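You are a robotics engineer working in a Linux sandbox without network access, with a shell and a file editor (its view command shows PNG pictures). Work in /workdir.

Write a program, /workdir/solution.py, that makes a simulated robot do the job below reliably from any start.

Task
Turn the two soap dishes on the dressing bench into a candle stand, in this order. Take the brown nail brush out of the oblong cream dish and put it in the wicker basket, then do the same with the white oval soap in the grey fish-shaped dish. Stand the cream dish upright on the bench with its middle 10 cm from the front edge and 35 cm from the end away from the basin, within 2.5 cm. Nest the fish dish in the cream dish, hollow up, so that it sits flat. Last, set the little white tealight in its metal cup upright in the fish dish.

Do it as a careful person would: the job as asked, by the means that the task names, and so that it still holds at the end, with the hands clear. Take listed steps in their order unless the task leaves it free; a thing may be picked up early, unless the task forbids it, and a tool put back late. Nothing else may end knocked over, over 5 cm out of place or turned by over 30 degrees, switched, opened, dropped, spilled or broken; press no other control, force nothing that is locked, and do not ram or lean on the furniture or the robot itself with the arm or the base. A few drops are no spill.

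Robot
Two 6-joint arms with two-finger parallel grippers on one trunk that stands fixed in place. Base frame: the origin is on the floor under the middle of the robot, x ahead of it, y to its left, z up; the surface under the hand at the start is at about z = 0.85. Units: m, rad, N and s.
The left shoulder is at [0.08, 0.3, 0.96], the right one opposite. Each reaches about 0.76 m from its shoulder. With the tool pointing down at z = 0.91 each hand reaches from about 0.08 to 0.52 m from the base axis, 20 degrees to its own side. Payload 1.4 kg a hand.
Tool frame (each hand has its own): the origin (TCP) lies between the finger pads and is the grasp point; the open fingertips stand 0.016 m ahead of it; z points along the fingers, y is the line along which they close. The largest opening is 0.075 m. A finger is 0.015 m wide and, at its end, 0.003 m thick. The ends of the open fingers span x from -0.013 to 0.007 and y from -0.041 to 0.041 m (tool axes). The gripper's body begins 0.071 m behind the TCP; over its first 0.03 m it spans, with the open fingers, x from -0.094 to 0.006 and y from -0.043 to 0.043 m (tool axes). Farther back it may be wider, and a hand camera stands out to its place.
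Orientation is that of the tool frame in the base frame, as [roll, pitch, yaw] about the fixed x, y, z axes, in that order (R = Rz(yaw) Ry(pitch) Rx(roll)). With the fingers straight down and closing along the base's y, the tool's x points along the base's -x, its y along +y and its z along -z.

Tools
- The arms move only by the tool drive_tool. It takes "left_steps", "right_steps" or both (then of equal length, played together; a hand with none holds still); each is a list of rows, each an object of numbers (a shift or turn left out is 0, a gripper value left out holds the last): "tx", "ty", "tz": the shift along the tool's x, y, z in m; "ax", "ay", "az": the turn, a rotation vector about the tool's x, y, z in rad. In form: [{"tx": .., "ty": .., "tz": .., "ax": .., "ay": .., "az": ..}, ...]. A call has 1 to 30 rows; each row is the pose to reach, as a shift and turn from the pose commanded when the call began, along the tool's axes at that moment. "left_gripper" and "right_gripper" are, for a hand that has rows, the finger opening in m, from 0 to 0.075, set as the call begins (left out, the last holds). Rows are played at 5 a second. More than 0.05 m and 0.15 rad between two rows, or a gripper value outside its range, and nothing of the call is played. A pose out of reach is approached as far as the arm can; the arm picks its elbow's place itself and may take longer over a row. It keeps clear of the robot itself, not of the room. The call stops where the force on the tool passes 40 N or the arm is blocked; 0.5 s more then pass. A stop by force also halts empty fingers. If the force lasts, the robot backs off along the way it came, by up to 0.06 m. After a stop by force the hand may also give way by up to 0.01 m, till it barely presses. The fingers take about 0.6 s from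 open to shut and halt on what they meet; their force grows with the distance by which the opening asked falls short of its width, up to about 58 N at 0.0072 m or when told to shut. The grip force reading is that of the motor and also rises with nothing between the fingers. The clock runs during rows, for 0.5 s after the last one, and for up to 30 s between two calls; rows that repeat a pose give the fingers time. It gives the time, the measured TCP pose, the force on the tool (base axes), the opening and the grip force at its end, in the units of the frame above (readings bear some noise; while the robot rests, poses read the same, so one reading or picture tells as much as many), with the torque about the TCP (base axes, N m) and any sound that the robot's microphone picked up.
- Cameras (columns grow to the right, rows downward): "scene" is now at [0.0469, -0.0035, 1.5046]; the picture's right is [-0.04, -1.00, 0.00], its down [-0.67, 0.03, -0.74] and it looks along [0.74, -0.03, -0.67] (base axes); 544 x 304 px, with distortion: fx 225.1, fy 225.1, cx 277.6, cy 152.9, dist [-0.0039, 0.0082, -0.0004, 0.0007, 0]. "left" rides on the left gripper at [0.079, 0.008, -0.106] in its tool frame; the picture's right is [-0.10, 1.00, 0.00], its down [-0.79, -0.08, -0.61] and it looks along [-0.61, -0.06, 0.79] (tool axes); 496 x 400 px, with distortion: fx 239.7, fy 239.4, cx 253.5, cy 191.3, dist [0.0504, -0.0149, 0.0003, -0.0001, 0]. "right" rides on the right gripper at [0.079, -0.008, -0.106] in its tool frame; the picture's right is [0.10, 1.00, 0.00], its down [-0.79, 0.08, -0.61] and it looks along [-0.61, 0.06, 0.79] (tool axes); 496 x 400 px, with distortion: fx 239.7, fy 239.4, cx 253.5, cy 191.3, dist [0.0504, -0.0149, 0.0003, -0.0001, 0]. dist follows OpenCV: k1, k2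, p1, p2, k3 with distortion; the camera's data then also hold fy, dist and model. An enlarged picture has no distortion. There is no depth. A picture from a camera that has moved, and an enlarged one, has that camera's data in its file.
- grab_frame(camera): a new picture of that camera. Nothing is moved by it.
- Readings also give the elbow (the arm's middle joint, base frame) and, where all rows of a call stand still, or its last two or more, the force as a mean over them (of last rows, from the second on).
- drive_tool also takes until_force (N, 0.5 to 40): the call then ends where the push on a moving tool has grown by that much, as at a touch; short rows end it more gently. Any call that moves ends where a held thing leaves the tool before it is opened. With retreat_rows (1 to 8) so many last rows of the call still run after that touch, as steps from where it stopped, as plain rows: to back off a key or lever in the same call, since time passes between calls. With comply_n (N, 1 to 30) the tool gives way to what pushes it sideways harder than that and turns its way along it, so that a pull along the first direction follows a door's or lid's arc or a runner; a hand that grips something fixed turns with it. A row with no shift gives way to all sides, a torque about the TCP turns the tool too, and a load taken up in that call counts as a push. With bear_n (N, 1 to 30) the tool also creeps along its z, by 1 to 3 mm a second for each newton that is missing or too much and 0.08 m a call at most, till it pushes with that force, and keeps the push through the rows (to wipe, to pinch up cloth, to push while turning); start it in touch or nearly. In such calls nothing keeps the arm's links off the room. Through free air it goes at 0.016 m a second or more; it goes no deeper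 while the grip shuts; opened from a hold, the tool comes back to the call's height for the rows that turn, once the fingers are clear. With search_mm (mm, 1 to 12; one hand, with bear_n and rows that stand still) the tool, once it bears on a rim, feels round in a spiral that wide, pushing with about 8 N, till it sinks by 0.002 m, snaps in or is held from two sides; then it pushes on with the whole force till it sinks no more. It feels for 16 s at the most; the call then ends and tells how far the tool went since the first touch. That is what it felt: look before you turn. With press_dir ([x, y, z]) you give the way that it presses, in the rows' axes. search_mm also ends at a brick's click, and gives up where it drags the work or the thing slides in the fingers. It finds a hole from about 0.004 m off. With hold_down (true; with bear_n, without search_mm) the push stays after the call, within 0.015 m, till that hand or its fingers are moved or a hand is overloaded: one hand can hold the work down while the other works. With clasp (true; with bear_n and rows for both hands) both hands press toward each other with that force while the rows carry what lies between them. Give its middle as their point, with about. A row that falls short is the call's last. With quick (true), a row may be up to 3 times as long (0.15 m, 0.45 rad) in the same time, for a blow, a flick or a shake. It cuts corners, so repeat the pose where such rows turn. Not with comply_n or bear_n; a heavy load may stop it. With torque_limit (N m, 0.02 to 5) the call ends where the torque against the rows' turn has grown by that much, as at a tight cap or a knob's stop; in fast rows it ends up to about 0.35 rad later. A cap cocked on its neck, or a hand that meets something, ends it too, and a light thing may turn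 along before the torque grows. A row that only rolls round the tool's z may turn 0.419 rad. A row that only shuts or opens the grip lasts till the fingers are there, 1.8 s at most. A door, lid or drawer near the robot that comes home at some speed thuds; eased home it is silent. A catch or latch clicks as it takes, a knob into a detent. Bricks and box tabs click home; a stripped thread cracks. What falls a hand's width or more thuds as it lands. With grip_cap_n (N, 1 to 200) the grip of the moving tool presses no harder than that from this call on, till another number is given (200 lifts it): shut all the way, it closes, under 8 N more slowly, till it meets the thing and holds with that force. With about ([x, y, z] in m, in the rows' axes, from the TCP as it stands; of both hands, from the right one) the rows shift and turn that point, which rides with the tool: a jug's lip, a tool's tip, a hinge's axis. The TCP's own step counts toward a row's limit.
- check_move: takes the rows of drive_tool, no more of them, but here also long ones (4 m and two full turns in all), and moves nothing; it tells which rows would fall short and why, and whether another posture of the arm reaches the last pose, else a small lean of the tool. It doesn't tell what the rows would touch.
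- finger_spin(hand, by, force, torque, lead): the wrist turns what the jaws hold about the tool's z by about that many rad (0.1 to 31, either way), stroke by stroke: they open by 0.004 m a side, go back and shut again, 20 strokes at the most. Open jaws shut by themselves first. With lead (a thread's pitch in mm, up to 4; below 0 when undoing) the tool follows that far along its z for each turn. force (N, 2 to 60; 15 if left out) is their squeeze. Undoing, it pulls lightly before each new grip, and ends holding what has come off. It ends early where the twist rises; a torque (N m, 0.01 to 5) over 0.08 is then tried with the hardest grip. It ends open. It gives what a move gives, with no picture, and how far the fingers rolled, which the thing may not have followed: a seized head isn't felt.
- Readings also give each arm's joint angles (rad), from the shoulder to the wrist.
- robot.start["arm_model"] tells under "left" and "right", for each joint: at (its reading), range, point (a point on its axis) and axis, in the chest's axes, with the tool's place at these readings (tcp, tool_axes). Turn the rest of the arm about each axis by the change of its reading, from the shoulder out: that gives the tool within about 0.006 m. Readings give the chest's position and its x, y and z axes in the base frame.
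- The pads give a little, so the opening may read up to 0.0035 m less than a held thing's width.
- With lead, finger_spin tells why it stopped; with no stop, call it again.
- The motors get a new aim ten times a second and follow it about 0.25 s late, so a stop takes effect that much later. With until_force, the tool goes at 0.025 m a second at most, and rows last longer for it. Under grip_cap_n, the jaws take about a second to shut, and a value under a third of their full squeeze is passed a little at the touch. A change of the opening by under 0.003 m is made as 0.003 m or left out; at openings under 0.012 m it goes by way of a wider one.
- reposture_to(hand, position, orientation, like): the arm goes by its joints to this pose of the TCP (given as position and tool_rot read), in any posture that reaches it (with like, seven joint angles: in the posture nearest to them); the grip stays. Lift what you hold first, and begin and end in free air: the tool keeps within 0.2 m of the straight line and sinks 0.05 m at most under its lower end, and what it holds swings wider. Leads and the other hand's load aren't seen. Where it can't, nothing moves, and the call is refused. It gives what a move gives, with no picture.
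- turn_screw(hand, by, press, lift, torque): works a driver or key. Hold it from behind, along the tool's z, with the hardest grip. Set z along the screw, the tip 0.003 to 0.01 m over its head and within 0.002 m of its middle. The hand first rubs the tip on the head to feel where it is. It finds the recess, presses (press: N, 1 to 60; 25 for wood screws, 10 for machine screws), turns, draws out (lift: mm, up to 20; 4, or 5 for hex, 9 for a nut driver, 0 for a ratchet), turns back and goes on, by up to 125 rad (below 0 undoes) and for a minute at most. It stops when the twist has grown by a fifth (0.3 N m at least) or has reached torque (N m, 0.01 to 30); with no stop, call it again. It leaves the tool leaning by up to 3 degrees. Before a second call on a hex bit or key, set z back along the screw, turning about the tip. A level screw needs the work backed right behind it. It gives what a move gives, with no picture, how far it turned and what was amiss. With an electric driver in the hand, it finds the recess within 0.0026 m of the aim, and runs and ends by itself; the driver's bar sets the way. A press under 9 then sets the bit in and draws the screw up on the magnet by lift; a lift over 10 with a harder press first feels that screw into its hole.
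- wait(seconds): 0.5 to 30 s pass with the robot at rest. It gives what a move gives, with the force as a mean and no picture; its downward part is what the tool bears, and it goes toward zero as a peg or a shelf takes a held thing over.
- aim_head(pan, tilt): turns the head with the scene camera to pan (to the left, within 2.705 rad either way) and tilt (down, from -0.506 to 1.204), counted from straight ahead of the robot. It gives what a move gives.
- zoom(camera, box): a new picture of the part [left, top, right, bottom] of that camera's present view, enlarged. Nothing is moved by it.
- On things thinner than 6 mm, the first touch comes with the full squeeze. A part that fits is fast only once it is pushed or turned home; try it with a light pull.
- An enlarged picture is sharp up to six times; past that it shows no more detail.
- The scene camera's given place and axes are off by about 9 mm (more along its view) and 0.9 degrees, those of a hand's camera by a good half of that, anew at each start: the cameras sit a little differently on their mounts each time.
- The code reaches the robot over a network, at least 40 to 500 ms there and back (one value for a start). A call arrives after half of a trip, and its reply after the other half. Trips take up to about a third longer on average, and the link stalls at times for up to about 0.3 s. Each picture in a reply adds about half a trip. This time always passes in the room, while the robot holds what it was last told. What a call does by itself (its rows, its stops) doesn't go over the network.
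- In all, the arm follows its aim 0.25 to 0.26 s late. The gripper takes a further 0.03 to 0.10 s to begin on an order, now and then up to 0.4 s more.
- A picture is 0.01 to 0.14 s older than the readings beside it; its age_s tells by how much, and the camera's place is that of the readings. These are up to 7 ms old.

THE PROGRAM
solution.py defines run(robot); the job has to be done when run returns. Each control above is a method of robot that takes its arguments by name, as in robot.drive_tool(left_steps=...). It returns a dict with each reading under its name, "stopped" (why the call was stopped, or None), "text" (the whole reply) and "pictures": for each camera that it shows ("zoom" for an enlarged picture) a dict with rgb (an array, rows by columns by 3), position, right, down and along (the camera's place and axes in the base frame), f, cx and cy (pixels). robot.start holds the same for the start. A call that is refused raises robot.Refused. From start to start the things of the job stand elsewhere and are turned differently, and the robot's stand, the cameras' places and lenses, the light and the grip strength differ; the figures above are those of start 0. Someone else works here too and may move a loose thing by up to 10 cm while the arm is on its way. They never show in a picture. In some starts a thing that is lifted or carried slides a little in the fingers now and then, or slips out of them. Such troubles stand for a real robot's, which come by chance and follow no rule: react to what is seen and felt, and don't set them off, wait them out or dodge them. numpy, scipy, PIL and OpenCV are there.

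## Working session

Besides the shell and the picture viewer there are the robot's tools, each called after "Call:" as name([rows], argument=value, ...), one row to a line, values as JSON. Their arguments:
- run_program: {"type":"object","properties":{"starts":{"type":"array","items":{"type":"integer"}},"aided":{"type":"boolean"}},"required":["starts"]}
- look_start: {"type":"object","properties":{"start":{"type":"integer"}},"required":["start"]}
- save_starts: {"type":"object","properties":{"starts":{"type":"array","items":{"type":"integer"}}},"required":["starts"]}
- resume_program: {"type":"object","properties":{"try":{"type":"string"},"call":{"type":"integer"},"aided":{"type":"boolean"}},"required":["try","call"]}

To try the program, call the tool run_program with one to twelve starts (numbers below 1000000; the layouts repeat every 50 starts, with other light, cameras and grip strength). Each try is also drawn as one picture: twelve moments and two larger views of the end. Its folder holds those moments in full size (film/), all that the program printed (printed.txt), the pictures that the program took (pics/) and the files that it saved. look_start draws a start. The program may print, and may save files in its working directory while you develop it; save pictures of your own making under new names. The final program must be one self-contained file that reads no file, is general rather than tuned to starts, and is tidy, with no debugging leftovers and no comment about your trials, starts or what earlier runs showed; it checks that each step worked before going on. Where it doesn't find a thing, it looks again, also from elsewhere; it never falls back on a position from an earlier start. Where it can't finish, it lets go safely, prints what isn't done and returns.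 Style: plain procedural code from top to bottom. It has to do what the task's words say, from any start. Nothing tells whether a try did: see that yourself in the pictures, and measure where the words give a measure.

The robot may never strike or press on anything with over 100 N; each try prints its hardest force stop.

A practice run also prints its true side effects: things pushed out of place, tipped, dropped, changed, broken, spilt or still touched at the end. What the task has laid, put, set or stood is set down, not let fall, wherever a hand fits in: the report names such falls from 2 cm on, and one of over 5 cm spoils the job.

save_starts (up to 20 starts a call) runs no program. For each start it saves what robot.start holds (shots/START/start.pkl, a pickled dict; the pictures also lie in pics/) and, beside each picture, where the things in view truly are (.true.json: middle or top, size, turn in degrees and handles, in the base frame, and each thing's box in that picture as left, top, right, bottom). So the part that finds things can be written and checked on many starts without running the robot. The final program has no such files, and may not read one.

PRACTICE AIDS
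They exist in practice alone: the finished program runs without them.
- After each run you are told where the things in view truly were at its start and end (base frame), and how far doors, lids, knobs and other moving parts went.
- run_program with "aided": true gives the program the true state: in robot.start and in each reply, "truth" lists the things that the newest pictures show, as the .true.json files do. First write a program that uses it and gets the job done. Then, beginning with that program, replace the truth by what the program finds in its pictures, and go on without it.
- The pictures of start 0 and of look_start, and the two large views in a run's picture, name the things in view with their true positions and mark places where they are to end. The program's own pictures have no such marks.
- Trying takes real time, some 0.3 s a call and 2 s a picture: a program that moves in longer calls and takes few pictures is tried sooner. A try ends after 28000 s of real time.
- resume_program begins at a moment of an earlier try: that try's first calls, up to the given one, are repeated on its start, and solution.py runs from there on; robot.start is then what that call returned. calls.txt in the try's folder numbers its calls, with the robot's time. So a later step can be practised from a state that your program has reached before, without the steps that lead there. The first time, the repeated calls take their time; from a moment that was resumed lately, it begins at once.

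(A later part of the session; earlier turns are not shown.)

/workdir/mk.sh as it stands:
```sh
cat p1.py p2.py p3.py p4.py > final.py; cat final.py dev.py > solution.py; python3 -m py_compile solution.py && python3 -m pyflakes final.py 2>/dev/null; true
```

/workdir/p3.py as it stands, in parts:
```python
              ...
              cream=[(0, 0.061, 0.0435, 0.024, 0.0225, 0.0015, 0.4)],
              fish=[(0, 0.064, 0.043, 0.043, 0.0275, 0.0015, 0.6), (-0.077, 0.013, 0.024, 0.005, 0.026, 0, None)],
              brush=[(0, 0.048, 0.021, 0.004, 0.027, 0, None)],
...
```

```bash
cd /workdir && cat p4.py
```

```text
# ---------------------------------------------------------------- finding the things

FOUND = dict(basket=0.45, cream=0.58, fish=0.55, brush=0.6, soap=0.62, tealight=0.7)
WHOLE_BENCH = (0.3, -0.48), (0.85, 0.48)


def apart(a, b):
    return np.linalg.norm(a[:2, 3] - b[:2, 3])


def lies_in(world, kind, holder):
    return kind in world and holder in world and holder in FLOORS and LAYERS.index(kind) > LAYERS.index(holder) and \
        (np.abs(apply(inv(world[holder]), [world[kind][:3, 3]])[0, :2]) < FLOORS[holder][1:]).all()


def in_sight(world):
    """The known things but for those in the basket, whose walls hide them."""
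    return [kind for kind in world if kind == 'bench' or not lies_in(world, kind, 'basket')]


def stand_on_support(eye, world, kind):
    """Slide a thing along the line of sight till it stands on the bench or on the floor of what holds it."""
    pose, foot = world[kind], BENCH_Z
    for holder in FLOORS:
        if lies_in(world, kind, holder):
            foot = world[holder][2, 3] + (NESTED_HEIGHT if kind == 'fish' else FLOORS[holder][0])
    foot += 0.0015 * (kind == 'brush')
    sight = pose[:3, 3] + [0, 0, EDGE_HEIGHT[kind]] - eye
    x, y, _ = eye + sight * (foot + EDGE_HEIGHT[kind] - eye[2]) / sight[2]
    world[kind] = standing(x, y, foot, yaw_of(pose))


def fit_world(view, world, loose, spread, camera):
    """Fit the things in sight, and the camera, to a picture. The loose ones may be a centimetre off."""
    kinds = in_sight(world)
    things = [(kind, world[kind], np.array([0.003, 0, 0, 0, 0, 0.01]) if kind == 'bench'
               else sliding(kind, 0.01 if kind in loose else 0.002)) for kind in kinds]
    poses, matches, remaining = fit(view, things, spread, [camera] + [world[kind] for kind in kinds], (4,) + FINE)
    return poses[0], remaining, dict(zip(kinds, poses[1:])), dict(zip(kinds, matches))


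def find_again(view, world, kind, region):
    """Search a picture for a thing and enter it in the world. What lay in the basket has moved with it."""
    match, pose = search(view, kind, BENCH_Z + 0.005 * (kind != 'basket'), *region)
    if match < FOUND[kind]:
        return False
    contents = {other: inv(world[kind]) @ world[other] for other in LAYERS if kind == 'basket' and lies_in(world, other, kind)}
    world[kind] = pose
    stand_on_support(view['pose'][:3, 3], world, kind)
    world.update({other: world[kind] @ inside for other, inside in contents.items()})
    return True


def find_in_basket(view, world, kind):
    """Against the wicker the brush shows as a patch of half its warmth and the soap as one without any."""
    if GOALS[kind][0] != 'basket':
        return False
    grid = np.dstack(np.meshgrid(np.arange(-0.12, 0.12, 0.002), np.arange(-0.08, 0.08, 0.002), [0.03], indexing='ij'))
    grid = apply(world['basket'], grid)
    pixels = project(view, grid)
    free = cv2.erode(np.uint8(sample(view['free'], pixels) > 0.99), np.ones((9, 9), np.uint8)) > 0
    warmth = cv2.blur(sample(view['maps'], pixels)[..., 1], (9, 9))
    patch = free & (warmth < dict(brush=0.58, soap=0.2)[kind] * np.median(warmth[free])) if free.any() else free
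    if patch.sum() < 15:
        return False
    if not lies_in(world, kind, 'basket'):
        world[kind] = standing(*grid[patch].mean(0)[:2], BENCH_Z + FLOORS['basket'][0], 0)
    return True

# ---------------------------------------------------------------- the hand cameras

def hand_view(robot, arm):
    """A picture of the hand's camera, placed where the camera is believed to be. Nothing above the fingertips
    is the hand, however dark. What the hand holds is measured, unless it is the featureless soap, and blanked out."""
    view = make_view(robot.grab_frame(camera=arm['name'])['pictures'][arm['name']])
    arm['read'] = view['pose'] @ inv(arm['given mount'])
    view['pose'] = arm['mount']
    view['free'][14:int(project(view, [[0, 0, 0.016]])[0, 1]) - 10, 16:-16] = 1
    kind, in_hand = arm['held'] or (None, None)
    if kind == 'tealight':
        arm['held'] = kind, locate_by_wick(view, in_hand, unit(-where(arm)[2, :3] * [1, 0, 1]))
    elif kind in ('brush', 'cream', 'fish'):
        pose, match = locate(view, kind, in_hand, [0.004, 0.0015, 0.004, 0.1 if kind in RIMS else 0.03, 0.1, 0.05], np.zeros(3))
        if match > 0.5:
            arm['held'] = kind, pose
    arm['view'] = dict(blanked(view, [arm['held']] if arm['held'] else []), pose=where(arm) @ arm['mount'])
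    return arm['view']


def calibrate_mount(robot, arm):
    """Find where the camera sits on the hand from the outline of the open fingers."""
    view = hand_view(robot, arm)
    view = dict(view, pose=arm['mount'], free=np.ones_like(view['free']))
    poses, [(match, _)], _ = fit(view, [('fingers', np.eye(4), np.zeros(6))], np.diag(np.repeat([0.005, 0.007], 3) ** 2),
                                 widths=(10, 6, 3, 1.5, 1))
    if match > 0.6:
        arm['mount'] = poses[0]
    return match > 0.6


def camera_doubt(arm):
    """How the camera's pose follows the arm's error, and that error's covariance after one more move."""
    slopes = slopes_of(lambda error: true_pose(arm, joints_now(arm), error) @ arm['mount'], arm['error'])
    return slopes, arm['spread'] + np.diag(np.repeat([0.002, 0.006, 0.002, 0.0, 0.0005], 3) ** 2)


def learn_from(arm, camera, remaining):
    """Correct the arm's error so that its camera is where a picture shows it to be."""
    slopes, spread = camera_doubt(arm)
    gain = spread @ slopes.T @ inv(slopes @ spread @ slopes.T)
    for _ in range(2):
        arm['error'] = arm['error'] + gain @ step_between(where(arm) @ arm['mount'], camera)
    arm['spread'] = spread - gain @ slopes @ spread + gain @ remaining @ gain.T
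    arm['view']['pose'] = camera


def look(robot, arm, world):
    """Take a picture with the hand's camera, and correct from it both the arm and the places of the things.
    A thing that is not where it was is sought around there. Gives how well each thing matches."""
    view = hand_view(robot, arm)
    slopes, spread = camera_doubt(arm)
    spread = slopes @ spread @ slopes.T
    camera = likeliest_camera(view, [(kind, world[kind], None) for kind in in_sight(world)], 2 * spread)
    camera, remaining, poses, matches = fit_world(view, world, [], spread, camera)
    moved = [kind for kind in LAYERS if kind in matches and matches[kind][1] > 0.6 and matches[kind][0] < FOUND[kind] - 0.15
             and find_again(dict(view, pose=camera), world, kind, world[kind][:2, 3] + [[-0.12], [0.12]])]
    if moved:
        camera, remaining, poses, matches = fit_world(view, world, moved, spread, camera)
    clear = {kind: poses[kind] for kind, (match, _) in matches.items() if kind != 'bench' and match > max(FOUND[kind] - 0.15, 0.4)}
    if clear:
        learn_from(arm, camera, remaining)
        world.update(clear)
    return collections.defaultdict(float, {kind: match for kind, (match, _) in matches.items()})

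# ---------------------------------------------------------------- the head camera

def enlarged(robot, head, left, top, width):
    """An enlarged picture of the head's camera; its left, top and width are tangents of the angle of view."""
    lens = head['lens']
    box = np.array([lens['cx'], lens['cy']] * 2) + lens['f'] * np.array([left, top, left + width, top + 0.562 * width])
    box = np.clip(box, 0, lens['rgb'].shape[1::-1] * 2)
    return robot.zoom(camera='scene', box=[int(side) for side in box])['pictures']['zoom']


def head_view(robot, head):
    """The bench as the head's camera sees it, pieced together from enlarged pictures."""
    zoomed, centre = 610.0, np.array([530.0, 300.0])
    canvas = np.zeros((560, 1060, 3), np.uint8)
    for corner in ((-0.88, -0.5), (-0.01, -0.5), (-0.88, -0.03), (-0.01, -0.03)):
        part = enlarged(robot, head, *corner, 0.89)
        scale = zoomed / part['f']
        mapping = np.c_[scale * np.eye(2), centre - scale * np.array([part['cx'], part['cy']])]
        cv2.warpAffine(part['rgb'], mapping, canvas.shape[1::-1], canvas, cv2.INTER_CUBIC, cv2.BORDER_TRANSPARENT)
    view = make_view(dict(part, rgb=canvas, f=zoomed, cx=centre[0], cy=centre[1]))
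    return dict(view, pose=head.setdefault('pose', view['pose']))


def watch_nest(robot, head, world, fish, slack):
    """Measure the fish dish against the cream dish under it, in one sharp picture of the head's camera.
    Gives its pose, and whether both dishes showed."""
    x, y, depth = apply(inv(head['pose']) @ fish, [[-0.01, 0, 0.02]])[0]
    view = dict(make_view(enlarged(robot, head, x / depth - 0.25, y / depth - 0.14, 0.5)), pose=head['pose'])
    (_, cream), [(cream_match, _)], _ = fit(blanked(view, [('fish', fish)]), [('cream', world['cream'], sliding('cream', 0.003))])
    view['pose'] = world['cream'] @ inv(cream) @ view['pose']
    fish, match = locate(view, 'fish', fish, slack, apply(fish, [[0, 0, 0.029]])[0])
    return fish, min(match, cream_match) > 0.45


def measure_nest(robot, head, world):
    """Find out how the fish dish leans where it lies in the cream dish."""
    level = standing(*world['fish'][:2, 3], BENCH_Z + NESTED_HEIGHT - 0.001, yaw_of(world['fish']))
    world['fish'] = watch_nest(robot, head, world, level, [0.004, 0.004, 0.001, 0.03, 0.1, 0.05])[0]


def shows_to_head(robot, head, world, kind):
    """Whether the head's camera shows a thing, where it was or elsewhere."""
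    view = head_view(robot, head)
    return fit_world(view, world, [], None, view['pose'])[3][kind][0] > FOUND[kind] - 0.1 or find_again(view, world, kind, WHOLE_BENCH)


def level_head(view, head, world):
    """Correct the head camera's height and lean from the sizes and shapes of the things on the bench."""
    kinds = [kind for kind in LAYERS if kind in world]
    poses, _, _ = fit(view, [(kind, world[kind], sliding(kind, 0.02)) for kind in kinds],
                      np.diag([1e-4, 1e-4, 0.008, 0.01, 0.01, 1e-4]) ** 2, widths=(3, 2, 1.5, 0.9, 0.9))
    head['pose'] = poses[0]
    world.update(zip(kinds, poses[1:]))


def survey(robot, head, world):
    """Bring the world up to date with the head's camera. A thing that doesn't show is struck out."""
    view = head_view(robot, head)
    matches = fit_world(view, world, LAYERS, None, view['pose'])[3] if world else {}
    lost = [kind for kind in LAYERS if kind not in world or kind in matches and matches[kind][0] < FOUND[kind] - 0.1]
    for kind in lost:
        if not find_again(view, world, kind, WHOLE_BENCH) and kind != 'basket':
            world.pop(kind, None)
    if 'cream' not in world and 'fish' in world:
        trial = dict(world, cream=standing(*world['fish'][:2, 3], BENCH_Z, yaw_of(world['fish'])))
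        stand_on_support(view['pose'][:3, 3], trial, 'fish')
        if fit_world(view, trial, LAYERS, None, view['pose'])[3]['cream'][0] > 0.5:
            world.update(trial)
    if world:
        poses = fit_world(view, world, LAYERS, None, view['pose'])[2]
        world.update({kind: poses[kind] for kind in LAYERS if kind in poses})
    if lies_in(world, 'fish', 'cream'):
        measure_nest(robot, head, world)
    return view


def first_survey(robot):
    """Find the things and the bench's corner, with the head turned another way for as long as one is missing."""
    results = []
    for pan, tilt in ((0.0, 0.95), (0.12, 0.88), (-0.15, 1.0), (0.0, 0.85)):
        robot.aim_head(pan=pan, tilt=tilt)
        head, world = dict(lens=robot.start['pictures']['scene']), {}
        for _ in range(2):
            view = survey(robot, head, world)
            if len(world) >= 3:
                level_head(view, head, world)
            if len(world) == len(LAYERS):
                break
        if world:
            corner = find_bench_corner(dict(view, pose=head['pose']), max(pose[1, 3] for pose in world.values()) + 0.04)
            world.update({} if corner is None else dict(bench=corner))
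        if len(world) > len(LAYERS):
            return head, world
        results.append((len(world) + 9 * ('bench' in world and 'basket' in world), pan, tilt, head, world))
    _, pan, tilt, head, world = max(results, key=lambda result: result[0])
    robot.aim_head(pan=pan, tilt=tilt)
    return head, world

# ---------------------------------------------------------------- handling

PARKED = np.array([-0.9, -0.115, 1.84, 1.419, np.pi / 2, 0])
TOO_COSTLY = 15
FLAT = np.radians(3)


def lifted(pose, rise):
    return nudge(pose, [0, 0, rise, 0, 0, 0])


def drawn_out(pose, distance):
    """A tool pose moved upward along the plane of the finger pads."""
    closing = pose[:3, 1]
    return nudge(pose, np.r_[distance * unit([0, 0, 1] - closing[2] * closing), 0, 0, 0])


def rise(robot, arm, height):
    start = where(arm)
    return follow(robot, arm, [raised(arm, start, part) for part in np.linspace(0, height, 2 + int(height / 0.012))[1:]], 0.07, True)


def come_down(robot, arm, pose):
    """Descend in two stages: the first takes up the joints' slack, so that the second ends where it should."""
    return glide(robot, arm, drawn_out(pose, 0.01)) and glide(robot, arm, pose) and settle(robot, arm, pose)


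def park(robot, arm, world):
    travel(robot, arm, world, true_pose(arm, PARKED))
    set_fingers(robot, arm, FULL_OPENING)
    arm['spread'] = arm['spread'] + 0.05 * FIRST_DOUBT


def is_holding(arm):
    if not arm['held']:
        return False
    width = GRIPS[arm['held'][0]][1]
    return abs(arm['opening'] - width) < (0.0026 if arm['held'][0] in RIMS else 0.008)


def aim_at(robot, arm, world, kind, goal):
    """Bring the open hand over a thing, looking at it on the way and from there. Gives the grasp, or None."""
    for _ in range(3):
        grasp, cost = choose_grasp(arm, world, kind, goal)
        lookout = viewpoint(arm, world, apply(world[kind], body_points(kind)), world[kind] @ grasp)
        if cost > TOO_COSTLY or not travel(robot, arm, world, lookout):
            return None
        if look(robot, arm, world)[kind] < 0.4:
            arm['spread'] = arm['spread'] + 0.5 * FIRST_DOUBT
            return None
        grasp, cost = choose_grasp(arm, world, kind, goal)
        before = world[kind]
        set_fingers(robot, arm, GRIPS[kind][0])
        if cost > TOO_COSTLY or not travel(robot, arm, world, drawn_out(before @ grasp, 0.03)):
            return None
        if look(robot, arm, world)[kind] > 0.3 and apart(before, world[kind]) < 0.008:
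            return grasp
    return None


def grip(robot, arm, world, kind, grasp):
    if grasp is None or not come_down(robot, arm, world[kind] @ grasp):
        return False
    set_fingers(robot, arm, 0, GRIPS[kind][2])
    arm['held'] = kind, inv(grasp)
    del world[kind]
    return is_holding(arm)


def release(robot, arm, world):
    """Open the fingers a little. The thing is taken to lie right under them till a picture tells more."""
    kind, in_hand = arm['held']
    world[kind] = where(arm) @ in_hand
    stand_on_support(world[kind][:3, 3] + [0, 0, 1], world, kind)
    set_fingers(robot, arm, min(arm['opening'] + 0.014, FULL_OPENING))
    arm['held'] = None


def steer_into_nest(robot, arm, head, world, seat):
    """Bring the fish dish to just above the very middle of the cream dish's rim; nowhere else does it rest flat.
    The hand's camera shows best how far it is off lengthwise, the head's how far sideways and in height."""
    if not come_down(robot, arm, lifted(world['cream'] @ seat @ inv(arm['held'][1]), 0.004)):
        return False
    for attempt in range(6):
        look(robot, arm, world)
        fish, seen = watch_nest(robot, head, world, where(arm) @ arm['held'][1], [0.0001, 0.002, 0.001, 0.01, 0.01, 0.02])
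        if not seen:
            return False
        aim, in_hand = lifted(world['cream'] @ seat, 0.0017), inv(where(arm)) @ fish
        tolerance = np.array([0.0003, 0.0018, 0.0012, 0.02, 0.02, 0.04]) * (1 + 0.15 * attempt)

        def miss():
            return step_between(inv(aim) @ where(arm) @ in_hand, np.eye(4))
        if (np.abs(miss()) < tolerance).all():
            break
        for _ in range(3):
            if (np.abs(miss()) < tolerance + [0.0007, 0, 0, 0, 0, 0]).all():
                break
            if not dab(robot, arm, aim @ inv(in_hand)):
                return False
        if not sidle(robot, arm, (where(arm) @ in_hand)[:3, 3], aim[:3, 0], np.clip(miss()[0], -0.0015, 0.0015)):
            return False
    return is_holding(arm)


def put_down(robot, arm, head, world, goal):
    """Carry the held thing over its goal, make sure from there that the goal is still in place, and set it down."""
    support = goal[0]
    look(robot, arm, world)
    for _ in range(3):
        seat, cost = choose_place(arm, world, goal)
        before, pose = world[support], world[support] @ seat @ inv(arm['held'][1])
        if cost > TOO_COSTLY or not travel(robot, arm, world, lifted(pose, 0.11 if support == 'basket' else 0.035)):
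            return
        if look(robot, arm, world)[support] < 0.3 and support in ('basket', 'fish') and not shows_to_head(robot, head, world, support):
            return
        if apart(before, world[support]) < 0.01:
            break
    else:
        return
    pose = world[support] @ seat @ inv(arm['held'][1])
    if support == 'cream':
        arrived = steer_into_nest(robot, arm, head, world, seat)
    else:
        arrived = (support != 'basket' or travel(robot, arm, world, lifted(pose, 0.025))) and come_down(robot, arm, lifted(pose, 0.002))
    if arrived:
        release(robot, arm, world)


def spare_goals(world, kind):
    """The roomiest spot along the bench's front on either side of the stand's place."""
    found = []
    for distances in (np.arange(0.19, 0.08, -0.02), np.arange(0.51, 0.72, 0.02)):
        spots = np.array([frame((0.1, -distance, 0)) for distance in distances])
        clouds = apply(world['bench'] @ spots, body_points(kind))
        cost = dread(gaps(world, clouds, [kind]), 0.025).sum(0) + np.abs(distances - 0.35)
        found.append((cost.min(), ('bench', spots[cost.argmin()])))
    return [goal for _, goal in sorted(found, key=lambda hit: hit[0])]


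def move(robot, arm, head, world, kind, goal):
    """Take a thing to a goal, or else to a spare spot, and bring the empty hand back."""
    if grip(robot, arm, world, kind, aim_at(robot, arm, world, kind, goal)) and rise(robot, arm, 0.02):
        for target in [goal] + spare_goals(world, kind):
            if is_holding(arm):
                put_down(robot, arm, head, world, target)
    if is_holding(arm):
        height = apply(where(arm), moving_points(arm))[:, 2].min() - BENCH_Z
        glide(robot, arm, lifted(where(arm), -height), until_force=8)
    if arm['held']:
        release(robot, arm, world)
    glide(robot, arm, drawn_out(where(arm), 0.016))
    rise(robot, arm, 0.03)
    park(robot, arm, world)


def seek(robot, arms, world, kind, last_pose):
    """Look for a thing with the hands' cameras: where it last was, in the basket and along the bench."""
    spots = [world['basket']] + [world['bench'] @ frame((0.2, -distance, 0)) for distance in (0.15, 0.4, 0.65)]
    for spot in spots if last_pose is None else [last_pose] + spots:
        x, y = spot[:2, 3]
        arm = arms[int(y < -0.05)]
        near = tool_pose((np.clip(x - 0.05, 0.4, 0.62), y, BENCH_Z + 0.1), np.arctan2(y - SHOULDER[1] * arm['side'], x), 0.7)
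        if travel(robot, arm, world, viewpoint(arm, world, oval(0.08, 0.08, BENCH_Z) + [x, y, 0], near)):
            look(robot, arm, world)
        park(robot, arm, world)
        if find_in_basket(arm['view'], world, kind) or find_again(arm['view'], world, kind, spot[:2, 3] + [[-0.17], [0.17]]):
            return

# ---------------------------------------------------------------- the job

# Each step's thing and its goal: what it is to stand on, and where in that one's frame.
GOALS = dict(brush=('basket', frame((0, 0, FLOORS['basket'][0]))), soap=('basket', frame((0, 0, FLOORS['basket'][0]))),
             cream=('bench', frame((0.10, -0.35, 0))), fish=('cream', frame((0, 0, NESTED_HEIGHT))),
             tealight=('fish', frame((0, 0, FLOORS['fish'][0]))))
STEPS = dict(brush='put the nail brush in the basket', soap='put the soap in the basket',
             cream='stand the cream dish at its place', fish='nest the fish dish flat in the cream dish',
             tealight='set the tealight in the fish dish')


def tip_of(world):
    """How far from flat the nested fish dish is. As it slips off the rim it leans, and its foot slides along."""
    return max(lean_of(world['fish']), abs((inv(world['cream']) @ world['fish'])[0, 3]) / 0.055)


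def steps_left(world, most_lean):
    def is_done(kind, support, offset):
        if support == 'basket':
            return lies_in(world, kind, 'basket')
        return kind in world and support in world and apart(world[kind], world[support] @ offset) < 0.018 \
            and (kind != 'fish' or tip_of(world) < most_lean)
    return [kind for kind, goal in GOALS.items() if not is_done(kind, *goal)]


def best_move(arms, world, kind, goals, tries):
    """The cheapest way of taking a thing to one of the goals: its cost, arm, thing and goal.
    An arm that has tried before is less welcome."""
    return min(((choose_grasp(arm, world, kind, goal)[1] + 0.3 * tries[kind, arm['name']], arm, kind, goal)
                for goal in goals for arm in arms), key=lambda plan: plan[0])


def next_move(arms, world, kind, tries):
    """The move that brings a thing to its goal. Whatever lies on it or in its way goes to a spare spot first,
    and so does the thing itself where no arm can take it all the way."""
    for other in reversed(LAYERS):
        if lies_in(world, other, kind):
            return best_move(arms, world, other, spare_goals(world, other), tries)
    plan = best_move(arms, world, kind, [GOALS[kind]], tries)
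    for other in ('tealight', 'fish', 'cream') if plan[0] > 3 else ():
        if other in world and other != GOALS[kind][0] and apart(world[other], world[kind]) > 0.03 \
                and not any(lies_in(world, content, other) for content in LAYERS):
            cleared = {name: pose for name, pose in world.items() if name != other}
            if best_move(arms, cleared, kind, [GOALS[kind]], tries)[0] < plan[0] - 2:
                return best_move(arms, world, other, spare_goals(world, other), tries)
    return plan if plan[0] < TOO_COSTLY else best_move(arms, world, kind, spare_goals(world, kind), tries)


def work(robot, arms, head, world):
    """Do the first step that the pictures show undone, till none is left or one keeps failing."""
    tries, last_poses = collections.Counter(), {}
    while True:
        todo = steps_left(world, FLAT if tries['fish'] < 4 else 3 * FLAT)
        if not todo or tries[todo[0]] >= 8:
            return
        tries[todo[0]] += 1
        if todo[0] not in world:
            seek(robot, arms, world, todo[0], last_poses.get(todo[0]))
            if todo[0] not in world:
                return
        cost, arm, kind, goal = next_move(arms, world, todo[0], tries)
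        if cost > TOO_COSTLY:
            return
        tries[kind, arm['name']] += 1
        move(robot, arm, head, world, kind, goal)
        last_poses.update(world)
        view = survey(robot, head, world)
        if kind not in in_sight(world) and not find_in_basket(view, world, kind) and not find_again(view, world, kind, WHOLE_BENCH):
            seek(robot, arms, world, kind, last_poses[kind])


def run(robot):
    arms = [new_arm(name, robot.start) for name in ('left', 'right')]
    for arm in arms:
        up = [raised(arm, where(arm), height) for height in np.arange(0.02, 0.13, 0.02)]
        follow(robot, arm, up + list(np.linspace(up[-1], PARKED, 20)))
        if not calibrate_mount(robot, arm):
            follow(robot, arm, np.linspace(PARKED, PARKED + [0.15, 0, 0, 0, 0, 0.5], 10))
            calibrate_mount(robot, arm)
    head, world = first_survey(robot)
    if 'bench' in world and 'basket' in world:
        work(robot, arms, head, world)
    for kind in steps_left(world, FLAT):
        print('Not done:', STEPS[kind])
```

```bash
cd /workdir && cat dev.py; cat sl.sh sr.sh t16.py t17.py
```

```text
# ================= development harness =================
import pickle as _pk, time as _tm, json as _js, traceback as _tb
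_LOG=open('log.txt','w');_S=dict(n=0,clock=0,truth=None,views=0)
np.set_printoptions(linewidth=250,suppress=True,precision=1)
_T0=_tm.time()
def _say(*a): print('[%d %.0f/%.0f]'%(_S['n'],_S['clock'],_tm.time()-_T0),*a,file=_LOG,flush=True)
_NAMES=dict(cream='soap dish',fish='fish soap dish',brush='worn nail brush',soap='guest soap',tealight='tealight',basket='guest basket')
def _truth():
    return {k:t for k,n in _NAMES.items() for t in (_S['truth'] or []) if t['name']==n and 'centre' in t}
def _tr(k):
    t=_truth().get(k);return '' if t is None else '%s true %s yaw %s tilt %s foot %s'%(k,t['centre'],t.get('yaw'),t.get('tilt'),t['foot_top_z'][0])
def _pz(T): return '(%.1f %.1f %.1f y%.0f l%.1f)'%(*(T[:3,3]*1000),np.degrees(yaw_of(T)),np.degrees(lean_of(T)))
class _R:
    def __init__(s,r): s.r=r;s.start=r.start;s.Refused=r.Refused
    def __getattr__(s,name):
        def call(**kw):
            try: rep=getattr(s.r,name)(**kw)
            except s.Refused as e: _say('!! refused',name,str(e)[:200]);raise
            _S['n']+=1;_S['clock']=rep.get('clock',_S['clock']);_S['rep']=rep
            if rep.get('truth') is not None and rep.get('pictures'): _S['truth']=rep['truth']
            extra=[l for l in rep['text'].split('\n') if ':' not in l or 'reach' in l or 'ound' in l or 'heard' in l] if name=='drive_tool' else []
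            if rep.get('stopped') or extra: _say('!!',name,rep.get('stopped'),extra)
            return rep
        return call
def _wrap(name,after):
    f=globals()[name]
    def g(*a,**k):
        r=f(*a,**k);after(r,*a,**k);return r
    globals()[name]=g
def _keep(tag,view,world,**k):
    _S['views']+=1;_pk.dump(dict(k,rgb=view['rgb'],f=view['f'],centre=view['centre'],pose=view['pose'],world=dict(world),truth=_S['truth'],n=_S['n']),open('v%03d_%s.pkl'%(_S['n'],tag),'wb'))
def _tall(): return ' | '.join('%s %s y%s t%s'%(k[:3],t['centre'],t.get('yaw'),t.get('tilt')) for k,t in _truth().items())
def _survey(r,robot,head,world,*a):
    _say('survey',' '.join(k[:3]+_pz(T).replace(' l0.0','') for k,T in world.items()));_keep('head',r,world);_S['head']=head;_state(world)
    if _truth(): _say('   ',_tall())
_ARMS=[]
_wrap('new_arm',lambda r,*a:_ARMS.append(r))
def _state(world): _pk.dump(dict(arms=[{k:(v if k!='view' else dict(v,rgb=None,maps=None)) for k,v in a.items()} for a in _ARMS],world=world,head=_S.get('head')),open('s%03d.pkl'%_S['n'],'wb'))
_look0=look
def look(robot,arm,world,*a,**k):
    T0=where(arm);w0=dict(world);h0=arm['held'];r=_look0(robot,arm,world,*a,**k)
    _say('look',arm['name'],'tcp',_pz(where(arm)),'corr',step_between(T0,where(arm))*np.repeat([1000,57.3],3),' '.join('%s %.2f/%.0f'%(k[:3],m,1000*np.linalg.norm(world[k][:3,3]-w0[k][:3,3])) for k,m in r.items() if m>0.05 and k in world and k in w0))
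    if arm['held']: _say('    held %.2f'%_S.get('loc',0),step_between(h0[1],arm['held'][1])*np.repeat([1000,57.3],3),_pz(where(arm)@arm['held'][1]),_tr(arm['held'][0]))
    _keep(arm['name'],dict(arm['view'],pose=where(arm)@arm['mount']),world,held=arm['held'],held0=h0,tool=where(arm),before=w0,tool0=T0,mount=arm['mount'],joints=joints_now(arm));_state(world);return r
def _loc(r,view,*a): _S['loc']=r[1];_S['locview']=view
_wrap('locate',_loc);_wrap('survey',_survey)
def _nest_truth():
    T={(t['name'],'top' in t):t for t in _S['truth'] or []};f,c,ff=T.get(('spa dish',True)),T.get(('soap dish',False)),T.get(('fish soap dish',False))
    return '' if not(f and c and ff) else 'true %s t%s y%s'%((np.array(f['top'])-c['centre'])*1000+[0,0,8],ff['tilt'],(ff['yaw']-c['yaw']+90)%180-90)
def _rel(world,F):
    d=F[:3,3]-world['cream'][:3,3];r=Rotation.from_matrix(F[:3,:3]).as_euler('xyz',degrees=True);r[2]=(r[2]-np.degrees(yaw_of(world['cream']))+90)%180-90
    return '%s %s'%(d*1000,r)
def _watch(r,robot,head,world,fish,slack):
    _say('  watch %.2f'%_S['loc'],r[1],'was',_rel(world,fish),'now',_rel(world,r[0]),_nest_truth());_keep('nest',_S['locview'],world,fish=r[0],fish0=fish,slack=slack)
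_wrap('watch_nest',_watch)
_wrap('find_again',lambda r,view,world,kind,region:_S.get('head') and _say('  find',kind,r,'%.2f'%_S['srch'],_pz(world[kind]) if r else ''))
def _srch(r,*a,**k): _S['srch']=r[0]
_wrap('search',_srch)
_wrap('calibrate_mount',lambda r,robot,arm:r or _say('mount failed'))
_wrap('choose_place',lambda r,arm,*a,**k:_say('  place','%.2f'%r[1],_pz(r[0])) if r[1]>3 else 0)
_wrap('come_down',lambda r,robot,arm,pose,*a,**k:_say('down',arm['name'],r,_pz(pose),'miss',step_between(pose,where(arm))*np.repeat([1000,57.3],3),'lag',step_between(arm['read'],forward(arm['side'],arm['aim']))[:3]*1000,'F',_S['rep'][arm['name']+'_ft_force']))
_wrap('set_fingers',lambda r,robot,arm,opening,*a,**k:opening==0 and _say('shut',arm['opening'],_S['rep'][arm['name']+'_gripper_force']))
_wrap('grip',lambda r,robot,arm,world,kind,*a,**k:_say('PICK',kind,r,arm['opening']))
_wrap('next_move',lambda r,*a:_say('MOVE',r[2],r[1]['name'],r[3][0],r[3][1][:2,3].tolist(),'%.2f'%r[0]))
_wrap('find_in_basket',lambda r,v,w,kind:_say('  inbasket',kind,r))
_wrap('shows_to_head',lambda r,*a:_say('  HEADCHECK',r,_S['fit']))
_wrap('seek',lambda r,robot,arms,w,kind,*a:_say('SEEK',kind,kind in w))
_wrap('release',lambda r,robot,arm,w:_say('RELEASE',arm['opening']))
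_wrap('fit',lambda r,*a,**k:_S.update(fit=r[1]))
_wrap('put_down',lambda r,robot,arm,*a,**k:arm['held'] and _say('PUT FAILED',arm['opening']))
_wrap('dab',lambda r,robot,arm,pose:_say('   dab',step_between(pose@arm['held'][1],where(arm)@arm['held'][1])*np.repeat([1000,57.3],3)))
_wrap('sidle',lambda r,robot,arm,p,d,dist:_say('   sidle %.1f'%(dist*1000)))
_DR=[]
_drive0=drive
def drive(robot,arm,commands,**k):
    q0=joints_now(arm);c0=arm['aim'];r=_drive0(robot,arm,commands,**k)
    _DR.append(dict(n=_S['n'],name=arm['name'],q0=q0,c0=c0,cmd=np.array(commands),q=joints_now(arm),qr=_S['rep'][arm['name']+'_joint angles'],ok=r,held=arm['held'] and arm['held'][0],F=_S['rep'][arm['name']+'_ft_force'],k=k));return r
_run0=run
def run(robot):
    t=_tm.time()
    try: _run0(_R(robot))
    except Exception: _say(_tb.format_exc());print('CRASH')
    _pk.dump(_DR,open('drives.pkl','wb'));_say('end','%.0fs real'%(_tm.time()-t),'cpu %.0f'%_tm.process_time(),'MB',__import__('resource').getrusage(0).ru_maxrss//1000)
def _load(run,n):
    s=_pk.load(open('/workdir/runs/%s/s%03d.pkl'%(run,n),'rb'));_ARMS.extend(s['arms']);_S['head']=s['head'];_S['n']=n
    for a in s['arms']:
        if 'aim' not in a: a['aim']=backward(a['side'],a['command'])[0]
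    return s['arms'],s['head'],s['world']
# usage: sl.sh run pattern [width]
grep -E "$2" runs/$1/log.txt | sed 's/^\[\([0-9]*\) [0-9]*\/[0-9]*\]/\1/; s/  */ /g; s/\[ /[/g' | cut -c1-${3:-170}
# usage: sr.sh run from to [width] [pattern]
awk -F'[][ ]' -v a=$2 -v b=$3 '($2>=a&&$2<=b)' runs/$1/log.txt | grep -E "${5:-.}" | sed 's/^\[\([0-9]*\) [0-9]*\/[0-9]*\]/\1/; s/  */ /g; s/\[ /[/g' | cut -c1-${4:-200}
import sys,pickle,numpy as np
from final import *
np.set_printoptions(linewidth=250,suppress=True,precision=1)
D=pickle.load(open('runs/%s/drives.pkl'%sys.argv[1],'rb'))
for d in D:
    if int(sys.argv[2])<=d['n']<=int(sys.argv[3]):
        s=1 if d['name']=='left' else -1
        p=lambda q:forward(s,q)[:3,3]*1000
        print(d['n'],d['name'][0],len(d['cmd']),d['ok'],'cmd',p(d['cmd'][-1]),'got',p(d['q']),'q',np.degrees(d['q']),'lagq',np.degrees(d['cmd'][-1]-d['q']),'F',d['F'])
import sys,pickle,time,resource
from final import *
np.set_printoptions(linewidth=250,suppress=True,precision=1)
for run,n,kind in (('021_start108',176,'tealight'),('021_start101',171,'tealight'),('021_start112',163,'tealight'),('021_start108',42,'soap'),('021_start108',132,'fish'),('021_start108',106,'cream')):
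    s=pickle.load(open('runs/%s/s%03d.pkl'%(run,n),'rb'));w=s['world']
    for arm in s['arms']:
        t=time.time();g,c=choose_grasp(arm,w,kind,GOALS[kind]);t=time.time()-t
        if c>20: continue
        a=dict(arm,held=(kind,inv(g)));seat,c2=choose_place(a,w,GOALS[kind]);P=w[GOALS[kind][0]]@seat@g;G=w[kind]@g
        print(run,kind,arm['name'],'%.2f %.2f t%.1f'%(c,c2,t),'pick',np.degrees(joints_for(arm,G)[0]),'tilt %.0f'%(180-np.degrees(lean_of(G))),'place',np.degrees(joints_for(arm,P)[0]),'tilt %.0f yaw %.0f'%(180-np.degrees(lean_of(P)),np.degrees(yaw_of(P))))
print(resource.getrusage(0).ru_maxrss//1000)
```

```bash
cd /workdir && export OMP_NUM_THREADS=1 OPENBLAS_NUM_THREADS=1 && python3 t17.py; sed -i 's/fish=\[(0, 0.064, 0.043, 0.043, 0.0275, 0.0015, 0.6)/fish=[(0, 0.064, 0.043, 0.043, 0.0275, 0.0015, 0.45)/' p3.py && sh mk.sh && python3 t17.py
```

```text
021_start108 tealight right 0.97 0.47 t0.9 pick [  2.1  24.9 106.1  12.5  90.4   3.8] tilt 38 place [ 32.7  53.9  51.5  47.8  61.  -37.3] tilt 39 yaw -100
021_start101 tealight left 2.45 0.84 t0.7 pick [41.4 71.  32.8 24.1 89.2  7.1] tilt 54 place [  8.9  43.7  73.8  53.9  36.6 -70.5] tilt 54 yaw 90
021_start101 tealight right 1.20 0.66 t1.2 pick [13.8 33.5 95.3  8.4 86.6  2.1] tilt 43 place [ 37.   56.1  49.5  38.3  62.7 -26.9] tilt 43 yaw -103
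021_start112 tealight right 0.72 0.30 t1.0 pick [-2.7 43.4 72.1 33.3 88.5  1.7] tilt 29 place [ 31.2  50.2  54.1  52.8  68.8 -40.7] tilt 28 yaw -101
021_start108 soap left 3.52 1.12 t1.3 pick [12.5 43.8 66.5 58.8 91.9 12.3] tilt 9 place [26.4 62.2 46.8 14.9 98.2 28.8] tilt 55 yaw -161
021_start108 fish left 0.53 0.49 t1.0 pick [-0.3 35.8 81.2 45.1 70.2  5.1] tilt 25 place [17.7 36.2 77.4 43.4 75.8 22.8] tilt 25 yaw -175
021_start108 fish right 0.88 0.50 t0.7 pick [ 48.   57.2  54.3  24.4 112.6  49.9] tilt 51 place [ 37.1  30.9  97.4   5.  104.8  42.2] tilt 51 yaw 159
021_start108 cream left 0.31 0.12 t0.7 pick [34.8 46.3 66.2 34.8 90.5 38.5] tilt 31 place [20.3 28.9 95.  24.  84.2 27.8] tilt 31 yaw -170
021_start108 cream right 0.24 0.11 t0.9 pick [16.2 35.6 83.9 35.2 80.1 22.1] tilt 27 place [32.3 46.6 65.4 41.  87.6 37.3] tilt 27 yaw 172
91
021_start108 tealight right 0.96 0.47 t1.5 pick [  1.5  25.2 105.3  13.7  88.    0.8] tilt 38 place [ 33.   53.9  51.3  47.8  62.2 -36. ] tilt 38 yaw -102
021_start101 tealight left 2.45 0.84 t1.2 pick [41.5 71.1 32.8 24.1 89.3  7.2] tilt 54 place [  8.9  43.7  73.8  53.9  36.6 -70.5] tilt 54 yaw 90
021_start101 tealight right 1.19 0.66 t1.4 pick [14.6 33.8 94.6  9.3 90.   5.7] tilt 42 place [ 37.2  56.   49.6  38.2  63.8 -25.7] tilt 42 yaw -105
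021_start112 tealight right 0.72 0.29 t1.1 pick [-2.7 43.  72.9 32.5 88.6  1.9] tilt 30 place [ 31.   50.2  54.2  52.9  68.1 -41.8] tilt 28 yaw -100
021_start108 soap left 2.51 1.24 t1.0 pick [13.3 34.5 82.7 43.  94.  12.6] tilt 18 place [ 22.8  64.1  45.2  11.9  80.5 -53.7] tilt 57 yaw 82
021_start108 fish left 0.53 0.49 t0.7 pick [-0.3 35.8 81.2 45.1 70.2  5.1] tilt 25 place [17.7 36.2 77.4 43.4 75.8 22.8] tilt 25 yaw -175
021_start108 fish right 0.88 0.50 t0.6 pick [ 48.   57.2  54.3  24.4 112.6  49.9] tilt 51 place [ 37.1  30.9  97.4   5.  104.8  42.2] tilt 51 yaw 159
021_start108 cream left 0.31 0.12 t0.7 pick [34.8 46.3 66.2 34.8 90.5 38.5] tilt 31 place [20.3 28.9 95.  24.  84.2 27.8] tilt 31 yaw -170
021_start108 cream right 0.24 0.11 t0.7 pick [16.2 35.6 83.9 35.2 80.1 22.1] tilt 27 place [32.3 46.6 65.4 41.  87.6 37.3] tilt 27 yaw 172
90
```

Call:
run_program(starts=[302,309,316,323], aided=true)

```text
start 302: the program ran to its end; ended at 382 s after 209 calls; force stops 0; side effects: none; picture: runs/026_start302/film.png
truly, at the start (base frame, m): worn nail brush middle [0.51, -0.08, 0.876], turned 180.0 degrees; guest basket top [0.7, 0.06, 0.858], turned -90.0 degrees; guest soap middle [0.51, 0.2, 0.871], turned -180.0 degrees; soap dish middle [0.51, -0.08, 0.862], turned 180.0 degrees; dressing bench top top [0.79, -0.36, 0.85], turned -180.0 degrees; fish soap dish middle [0.499, 0.2, 0.865], turned 180.0 degrees; soap dish top [0.51, -0.08, 0.86], turned 180.0 degrees; tealight middle [0.623, -0.181, 0.858], turned -126.0 degrees; spa dish top [0.51, 0.2, 0.854], turned 180.0 degrees; bench top left drawer middle [0.624, 0.171, 0.634], slid to 0.0 (shut 0.0, open 0.43); guest basket middle [0.7, 0.06, 0.9], turned -90.0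 degrees; comb middle [0.79, -0.49, 0.852], turned 174.0 degrees; face cloth middle [0.839, -0.266, 0.853], its own corners [[0.997, -0.111, 0.853], [0.695, -0.108, 0.853], [0.687, -0.412, 0.853], [0.989, -0.414, 0.853]], 100% lying open; linen cupboard left door middle [0.434, -0.205, 0.449], turned to 0.0 degrees (shut 0.0, open 100.0)
truly, at the end (base frame, m): worn nail brush middle [0.683, 0.107, 0.871], turned 177.0 degrees; guest basket top [0.7, 0.06, 0.858], turned -90.0 degrees; guest soap middle [0.715, 0.012, 0.875], turned -168.0 degrees; soap dish middle [0.505, 0.069, 0.862], turned 177.0 degrees; dressing bench top top [0.79, -0.36, 0.85], turned -180.0 degrees; fish soap dish middle [0.494, 0.071, 0.88], turned 178.0 degrees; soap dish top [0.505, 0.069, 0.86], turned 177.0 degrees; tealight middle [0.503, 0.071, 0.877], turned -48.0 degrees; spa dish top [0.504, 0.071, 0.869], turned 178.0 degrees
truly, parts that move: bench top left drawer slides from 0 (shut) to 430 (open) mm: 0 at the start, 0 to 0 on the way, 0 at the end; linen cupboard left door turns from 0 (shut) to 100 (open) degrees: 0 at the start, 0 to 0 on the way, 0 at the end; towel warmer switch turns from -7 (shut) to 7 (open) degrees: -7 at the start, -7 to -7 on the way, -7 at the end; towel warmer door turns from 0 (shut) to 110 (open) degrees: 0 at the start, 0 to 0 on the way, 0 at the end

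start 309: the program ran to its end; ended at 339 s after 165 calls; force stops 0; side effects: none; picture: runs/026_start309/film.png
truly, at the start (base frame, m): worn nail brush middle [0.46, -0.03, 0.876], turned 180.0 degrees; guest basket top [0.65, 0.11, 0.858], turned -90.0 degrees; guest soap middle [0.46, 0.25, 0.871], turned -180.0 degrees; soap dish middle [0.46, -0.03, 0.862], turned 180.0 degrees; dressing bench top top [0.74, -0.31, 0.85], turned -180.0 degrees; fish soap dish middle [0.449, 0.25, 0.865], turned 180.0 degrees; soap dish top [0.46, -0.03, 0.86], turned 180.0 degrees; tealight middle [0.458, -0.117, 0.858], turned -162.0 degrees; spa dish top [0.46, 0.25, 0.854], turned 180.0 degrees; comb middle [0.74, -0.44, 0.852], turned 174.0 degrees; bench top left drawer middle [0.574, 0.221, 0.634], slid to 0.0 (shut 0.0, open 0.43); guest basket middle [0.65, 0.11, 0.9], turned -90.0 degrees; face cloth middle [0.789, -0.216, 0.853], its own corners [[0.947, -0.061, 0.853], [0.645, -0.058, 0.853], [0.637, -0.362, 0.853], [0.939, -0.364, 0.853]], 100% lying open; hairbrush middle [0.75, -0.541, 0.87], turned -168.0 degrees
truly, at the end (base frame, m): worn nail brush middle [0.637, 0.173, 0.871], turned -177.0 degrees; guest basket top [0.65, 0.11, 0.858], turned -90.0 degrees; guest soap middle [0.633, 0.071, 0.875], turned -176.0 degrees; soap dish middle [0.449, 0.111, 0.862], turned -178.0 degrees; dressing bench top top [0.74, -0.31, 0.85], turned -180.0 degrees; fish soap dish middle [0.438, 0.108, 0.88], turned -179.0 degrees; soap dish top [0.449, 0.111, 0.86], turned -178.0 degrees; tealight middle [0.453, 0.11, 0.877], turned 158.0 degrees; spa dish top [0.449, 0.109, 0.869], turned -179.0 degrees; towel warmer switch middle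 [0.478, 0.68, 0.834], turned to -7.0 degrees (shut -7.0, open 7.0)
truly, parts that move: bench top left drawer slides from 0 (shut) to 430 (open) mm: 0 at the start, 0 to 0 on the way, 0 at the end; towel warmer switch turns from -7 (shut) to 7 (open) degrees: -7 at the start, -7 to -7 on the way, -7 at the end; towel warmer door turns from 0 (shut) to 110 (open) degrees: 0 at the start, 0 to 0 on the way, 0 at the end; linen cupboard left door turns from 0 (shut) to 100 (open) degrees: 0 at the start, 0 to 0 on the way, 0 at the end

start 316: the program ran to its end; ended at 410 s after 196 calls; force stops 0; side effects: none; picture: runs/026_start316/film.png
truly, at the start (base frame, m): worn nail brush middle [0.46, -0.03, 0.876], turned 180.0 degrees; guest basket top [0.65, 0.11, 0.858], turned -90.0 degrees; guest soap middle [0.46, 0.25, 0.871], turned -180.0 degrees; soap dish middle [0.46, -0.03, 0.862], turned 180.0 degrees; dressing bench top top [0.74, -0.31, 0.85], turned -180.0 degrees; fish soap dish middle [0.449, 0.25, 0.865], turned 180.0 degrees; soap dish top [0.46, -0.03, 0.86], turned 180.0 degrees; tealight middle [0.463, -0.209, 0.858], turned 125.0 degrees; spa dish top [0.46, 0.25, 0.854], turned 180.0 degrees; comb middle [0.74, -0.44, 0.852], turned 174.0 degrees; bench top left drawer middle [0.574, 0.221, 0.634], slid to 0.0 (shut 0.0, open 0.43); guest basket middle [0.65, 0.11, 0.9], turned -90.0 degrees; face cloth middle [0.789, -0.216, 0.853], its own corners [[0.947, -0.061, 0.853], [0.645, -0.058, 0.853], [0.637, -0.362, 0.853], [0.939, -0.364, 0.853]], 100% lying open; hairbrush middle [0.75, -0.541, 0.87], turned -168.0 degrees
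truly, at the end (base frame, m): worn nail brush middle [0.647, 0.162, 0.871], turned 177.0 degrees; guest basket top [0.65, 0.11, 0.858], turned -90.0 degrees; guest soap middle [0.64, 0.051, 0.875], turned -176.0 degrees; soap dish middle [0.451, 0.115, 0.862], turned 180.0 degrees; dressing bench top top [0.74, -0.31, 0.85], turned -180.0 degrees; fish soap dish middle [0.44, 0.116, 0.88], turned 180.0 degrees; soap dish top [0.451, 0.115, 0.86], turned 180.0 degrees; tealight middle [0.451, 0.121, 0.877], turned -174.0 degrees; spa dish top [0.45, 0.116, 0.869], turned 180.0 degrees
truly, parts that move: bench top left drawer slides from 0 (shut) to 430 (open) mm: 0 at the start, 0 to 0 on the way, 0 at the end; towel warmer switch turns from -7 (shut) to 7 (open) degrees: -7 at the start, -7 to -7 on the way, -7 at the end; towel warmer door turns from 0 (shut) to 110 (open) degrees: 0 at the start, 0 to 0 on the way, 0 at the end; linen cupboard left door turns from 0 (shut) to 100 (open) degrees: 0 at the start, 0 to 0 on the way, 0 at the end

start 323: the program ran to its end; ended at 502 s after 247 calls; force stops 0; side effects: none; picture: runs/026_start323/film.png
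truly, at the start (base frame, m): worn nail brush middle [0.41, -0.13, 0.876], turned 180.0 degrees; guest basket top [0.6, 0.01, 0.858], turned -90.0 degrees; guest soap middle [0.41, 0.15, 0.871], turned -180.0 degrees; soap dish middle [0.41, -0.13, 0.862], turned 180.0 degrees; fish soap dish middle [0.399, 0.15, 0.865], turned 180.0 degrees; soap dish top [0.41, -0.13, 0.86], turned 180.0 degrees; tealight middle [0.538, -0.18, 0.858], turned -8.0 degrees; spa dish top [0.41, 0.15, 0.854], turned 180.0 degrees; bench top left drawer middle [0.524, 0.121, 0.634], slid to 0.0 (shut 0.0, open 0.43); face cloth middle [0.739, -0.316, 0.853], its own corners [[0.897, -0.161, 0.853], [0.595, -0.158, 0.853], [0.587, -0.462, 0.853], [0.889, -0.464, 0.853]], 100% lying open; guest basket middle [0.6, 0.01, 0.9], turned -90.0 degrees; comb middle [0.69, -0.54, 0.852], turned 174.0 degrees; linen cupboard left door middle [0.334, -0.255, 0.449], turned to 0.0 degrees (shut 0.0, open 100.0); hairbrush middle [0.7, -0.641, 0.87], turned -168.0 degrees; towel warmer door middle [0.427, 0.729, 0.999], turned to 0.0 degrees (shut 0.0, open 110.0)
truly, at the end (base frame, m): worn nail brush middle [0.594, -0.025, 0.871], turned 168.0 degrees; guest basket top [0.603, 0.012, 0.858], turned -89.0 degrees; guest soap middle [0.576, 0.068, 0.875], turned -177.0 degrees; soap dish middle [0.4, 0.011, 0.862], turned 179.0 degrees; dressing bench top top [0.69, -0.41, 0.85], turned -180.0 degrees; fish soap dish middle [0.394, 0.011, 0.876], turned 179.0 degrees; soap dish top [0.4, 0.011, 0.86], turned 179.0 degrees; tealight middle [0.4, 0.006, 0.875], turned 3.0 degrees; spa dish top [0.405, 0.011, 0.867], turned 179.0 degrees; towel warmer door middle [0.427, 0.729, 0.999], turned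 to 0.0 degrees (shut 0.0, open 110.0)
truly, parts that move: bench top left drawer slides from 0 (shut) to 430 (open) mm: 0 at the start, 0 to 0 on the way, 0 at the end; linen cupboard left door turns from 0 (shut) to 100 (open) degrees: 0 at the start, 0 to 0 on the way, 0 at the end; towel warmer door turns from 0 (shut) to 110 (open) degrees: 0 at the start, 0 to 0 on the way, 0 at the end; towel warmer switch turns from -7 (shut) to 7 (open) degrees: -7 at the start, -7 to -7 on the way, -7 at the end
```

```bash
cd /workdir; for s in 302 309 316 323; do echo == $s; sh sl.sh 026_start$s 'MOVE|PICK|PUT F|!!|SEEK|HEADCH|end|Trace' 110; done
```

```text
== 302
9 MOVE brush left basket [0.0, 0.0] 1.24
20 PICK brush True 0.0354
41 MOVE soap left basket [0.0, 0.0] 2.26
51 PICK soap True 0.0451
71 MOVE cream right bench [0.1, -0.35] 0.21
80 PICK cream True 0.0035
98 MOVE fish left cream [0.0, 0.0] 0.54
109 PICK fish True 0.0035
181 MOVE tealight right fish [0.0, 0.0] 1.07
190 PICK tealight True 0.037
209 end 826s real cpu 62 MB 210
== 309
9 MOVE brush left basket [0.0, 0.0] 0.88
20 PICK brush True 0.0354
40 MOVE soap left basket [0.0, 0.0] 1.64
50 PICK soap True 0.0451
74 MOVE cream left bench [0.1, -0.35] 0.27
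86 PICK cream True 0.0035
103 MOVE fish left cream [0.0, 0.0] 0.50
113 PICK fish True 0.0035
133 MOVE tealight left fish [0.0, 0.0] 0.74
146 PICK tealight True 0.0372
165 end 680s real cpu 53 MB 210
== 316
9 MOVE brush left basket [0.0, 0.0] 0.89
20 PICK brush True 0.0355
40 MOVE soap left basket [0.0, 0.0] 1.61
50 PICK soap True 0.0452
73 MOVE cream right bench [0.1, -0.35] 0.20
82 PICK cream True 0.0034
101 MOVE fish left cream [0.0, 0.0] 0.52
114 PICK fish True 0.0034
167 MOVE tealight right fish [0.0, 0.0] 0.89
176 PICK tealight True 0.0373
196 end 850s real cpu 63 MB 210
== 323
9 MOVE brush right basket [0.0, 0.0] 0.85
18 PICK brush True 0.0354
38 MOVE soap left basket [0.0, 0.0] 1.60
48 PICK soap True 0.0451
69 MOVE cream right bench [0.1, -0.35] 0.18
84 PICK cream True 0.0034
100 MOVE fish left cream [0.0, 0.0] 0.53
110 PICK fish True 0.0034
172 MOVE fish right cream [0.0, 0.0] 0.83
182 PICK fish True 0.0034
220 MOVE tealight right fish [0.0, 0.0] 0.79
229 PICK tealight True 0.0374
247 end 986s real cpu 79 MB 210
```

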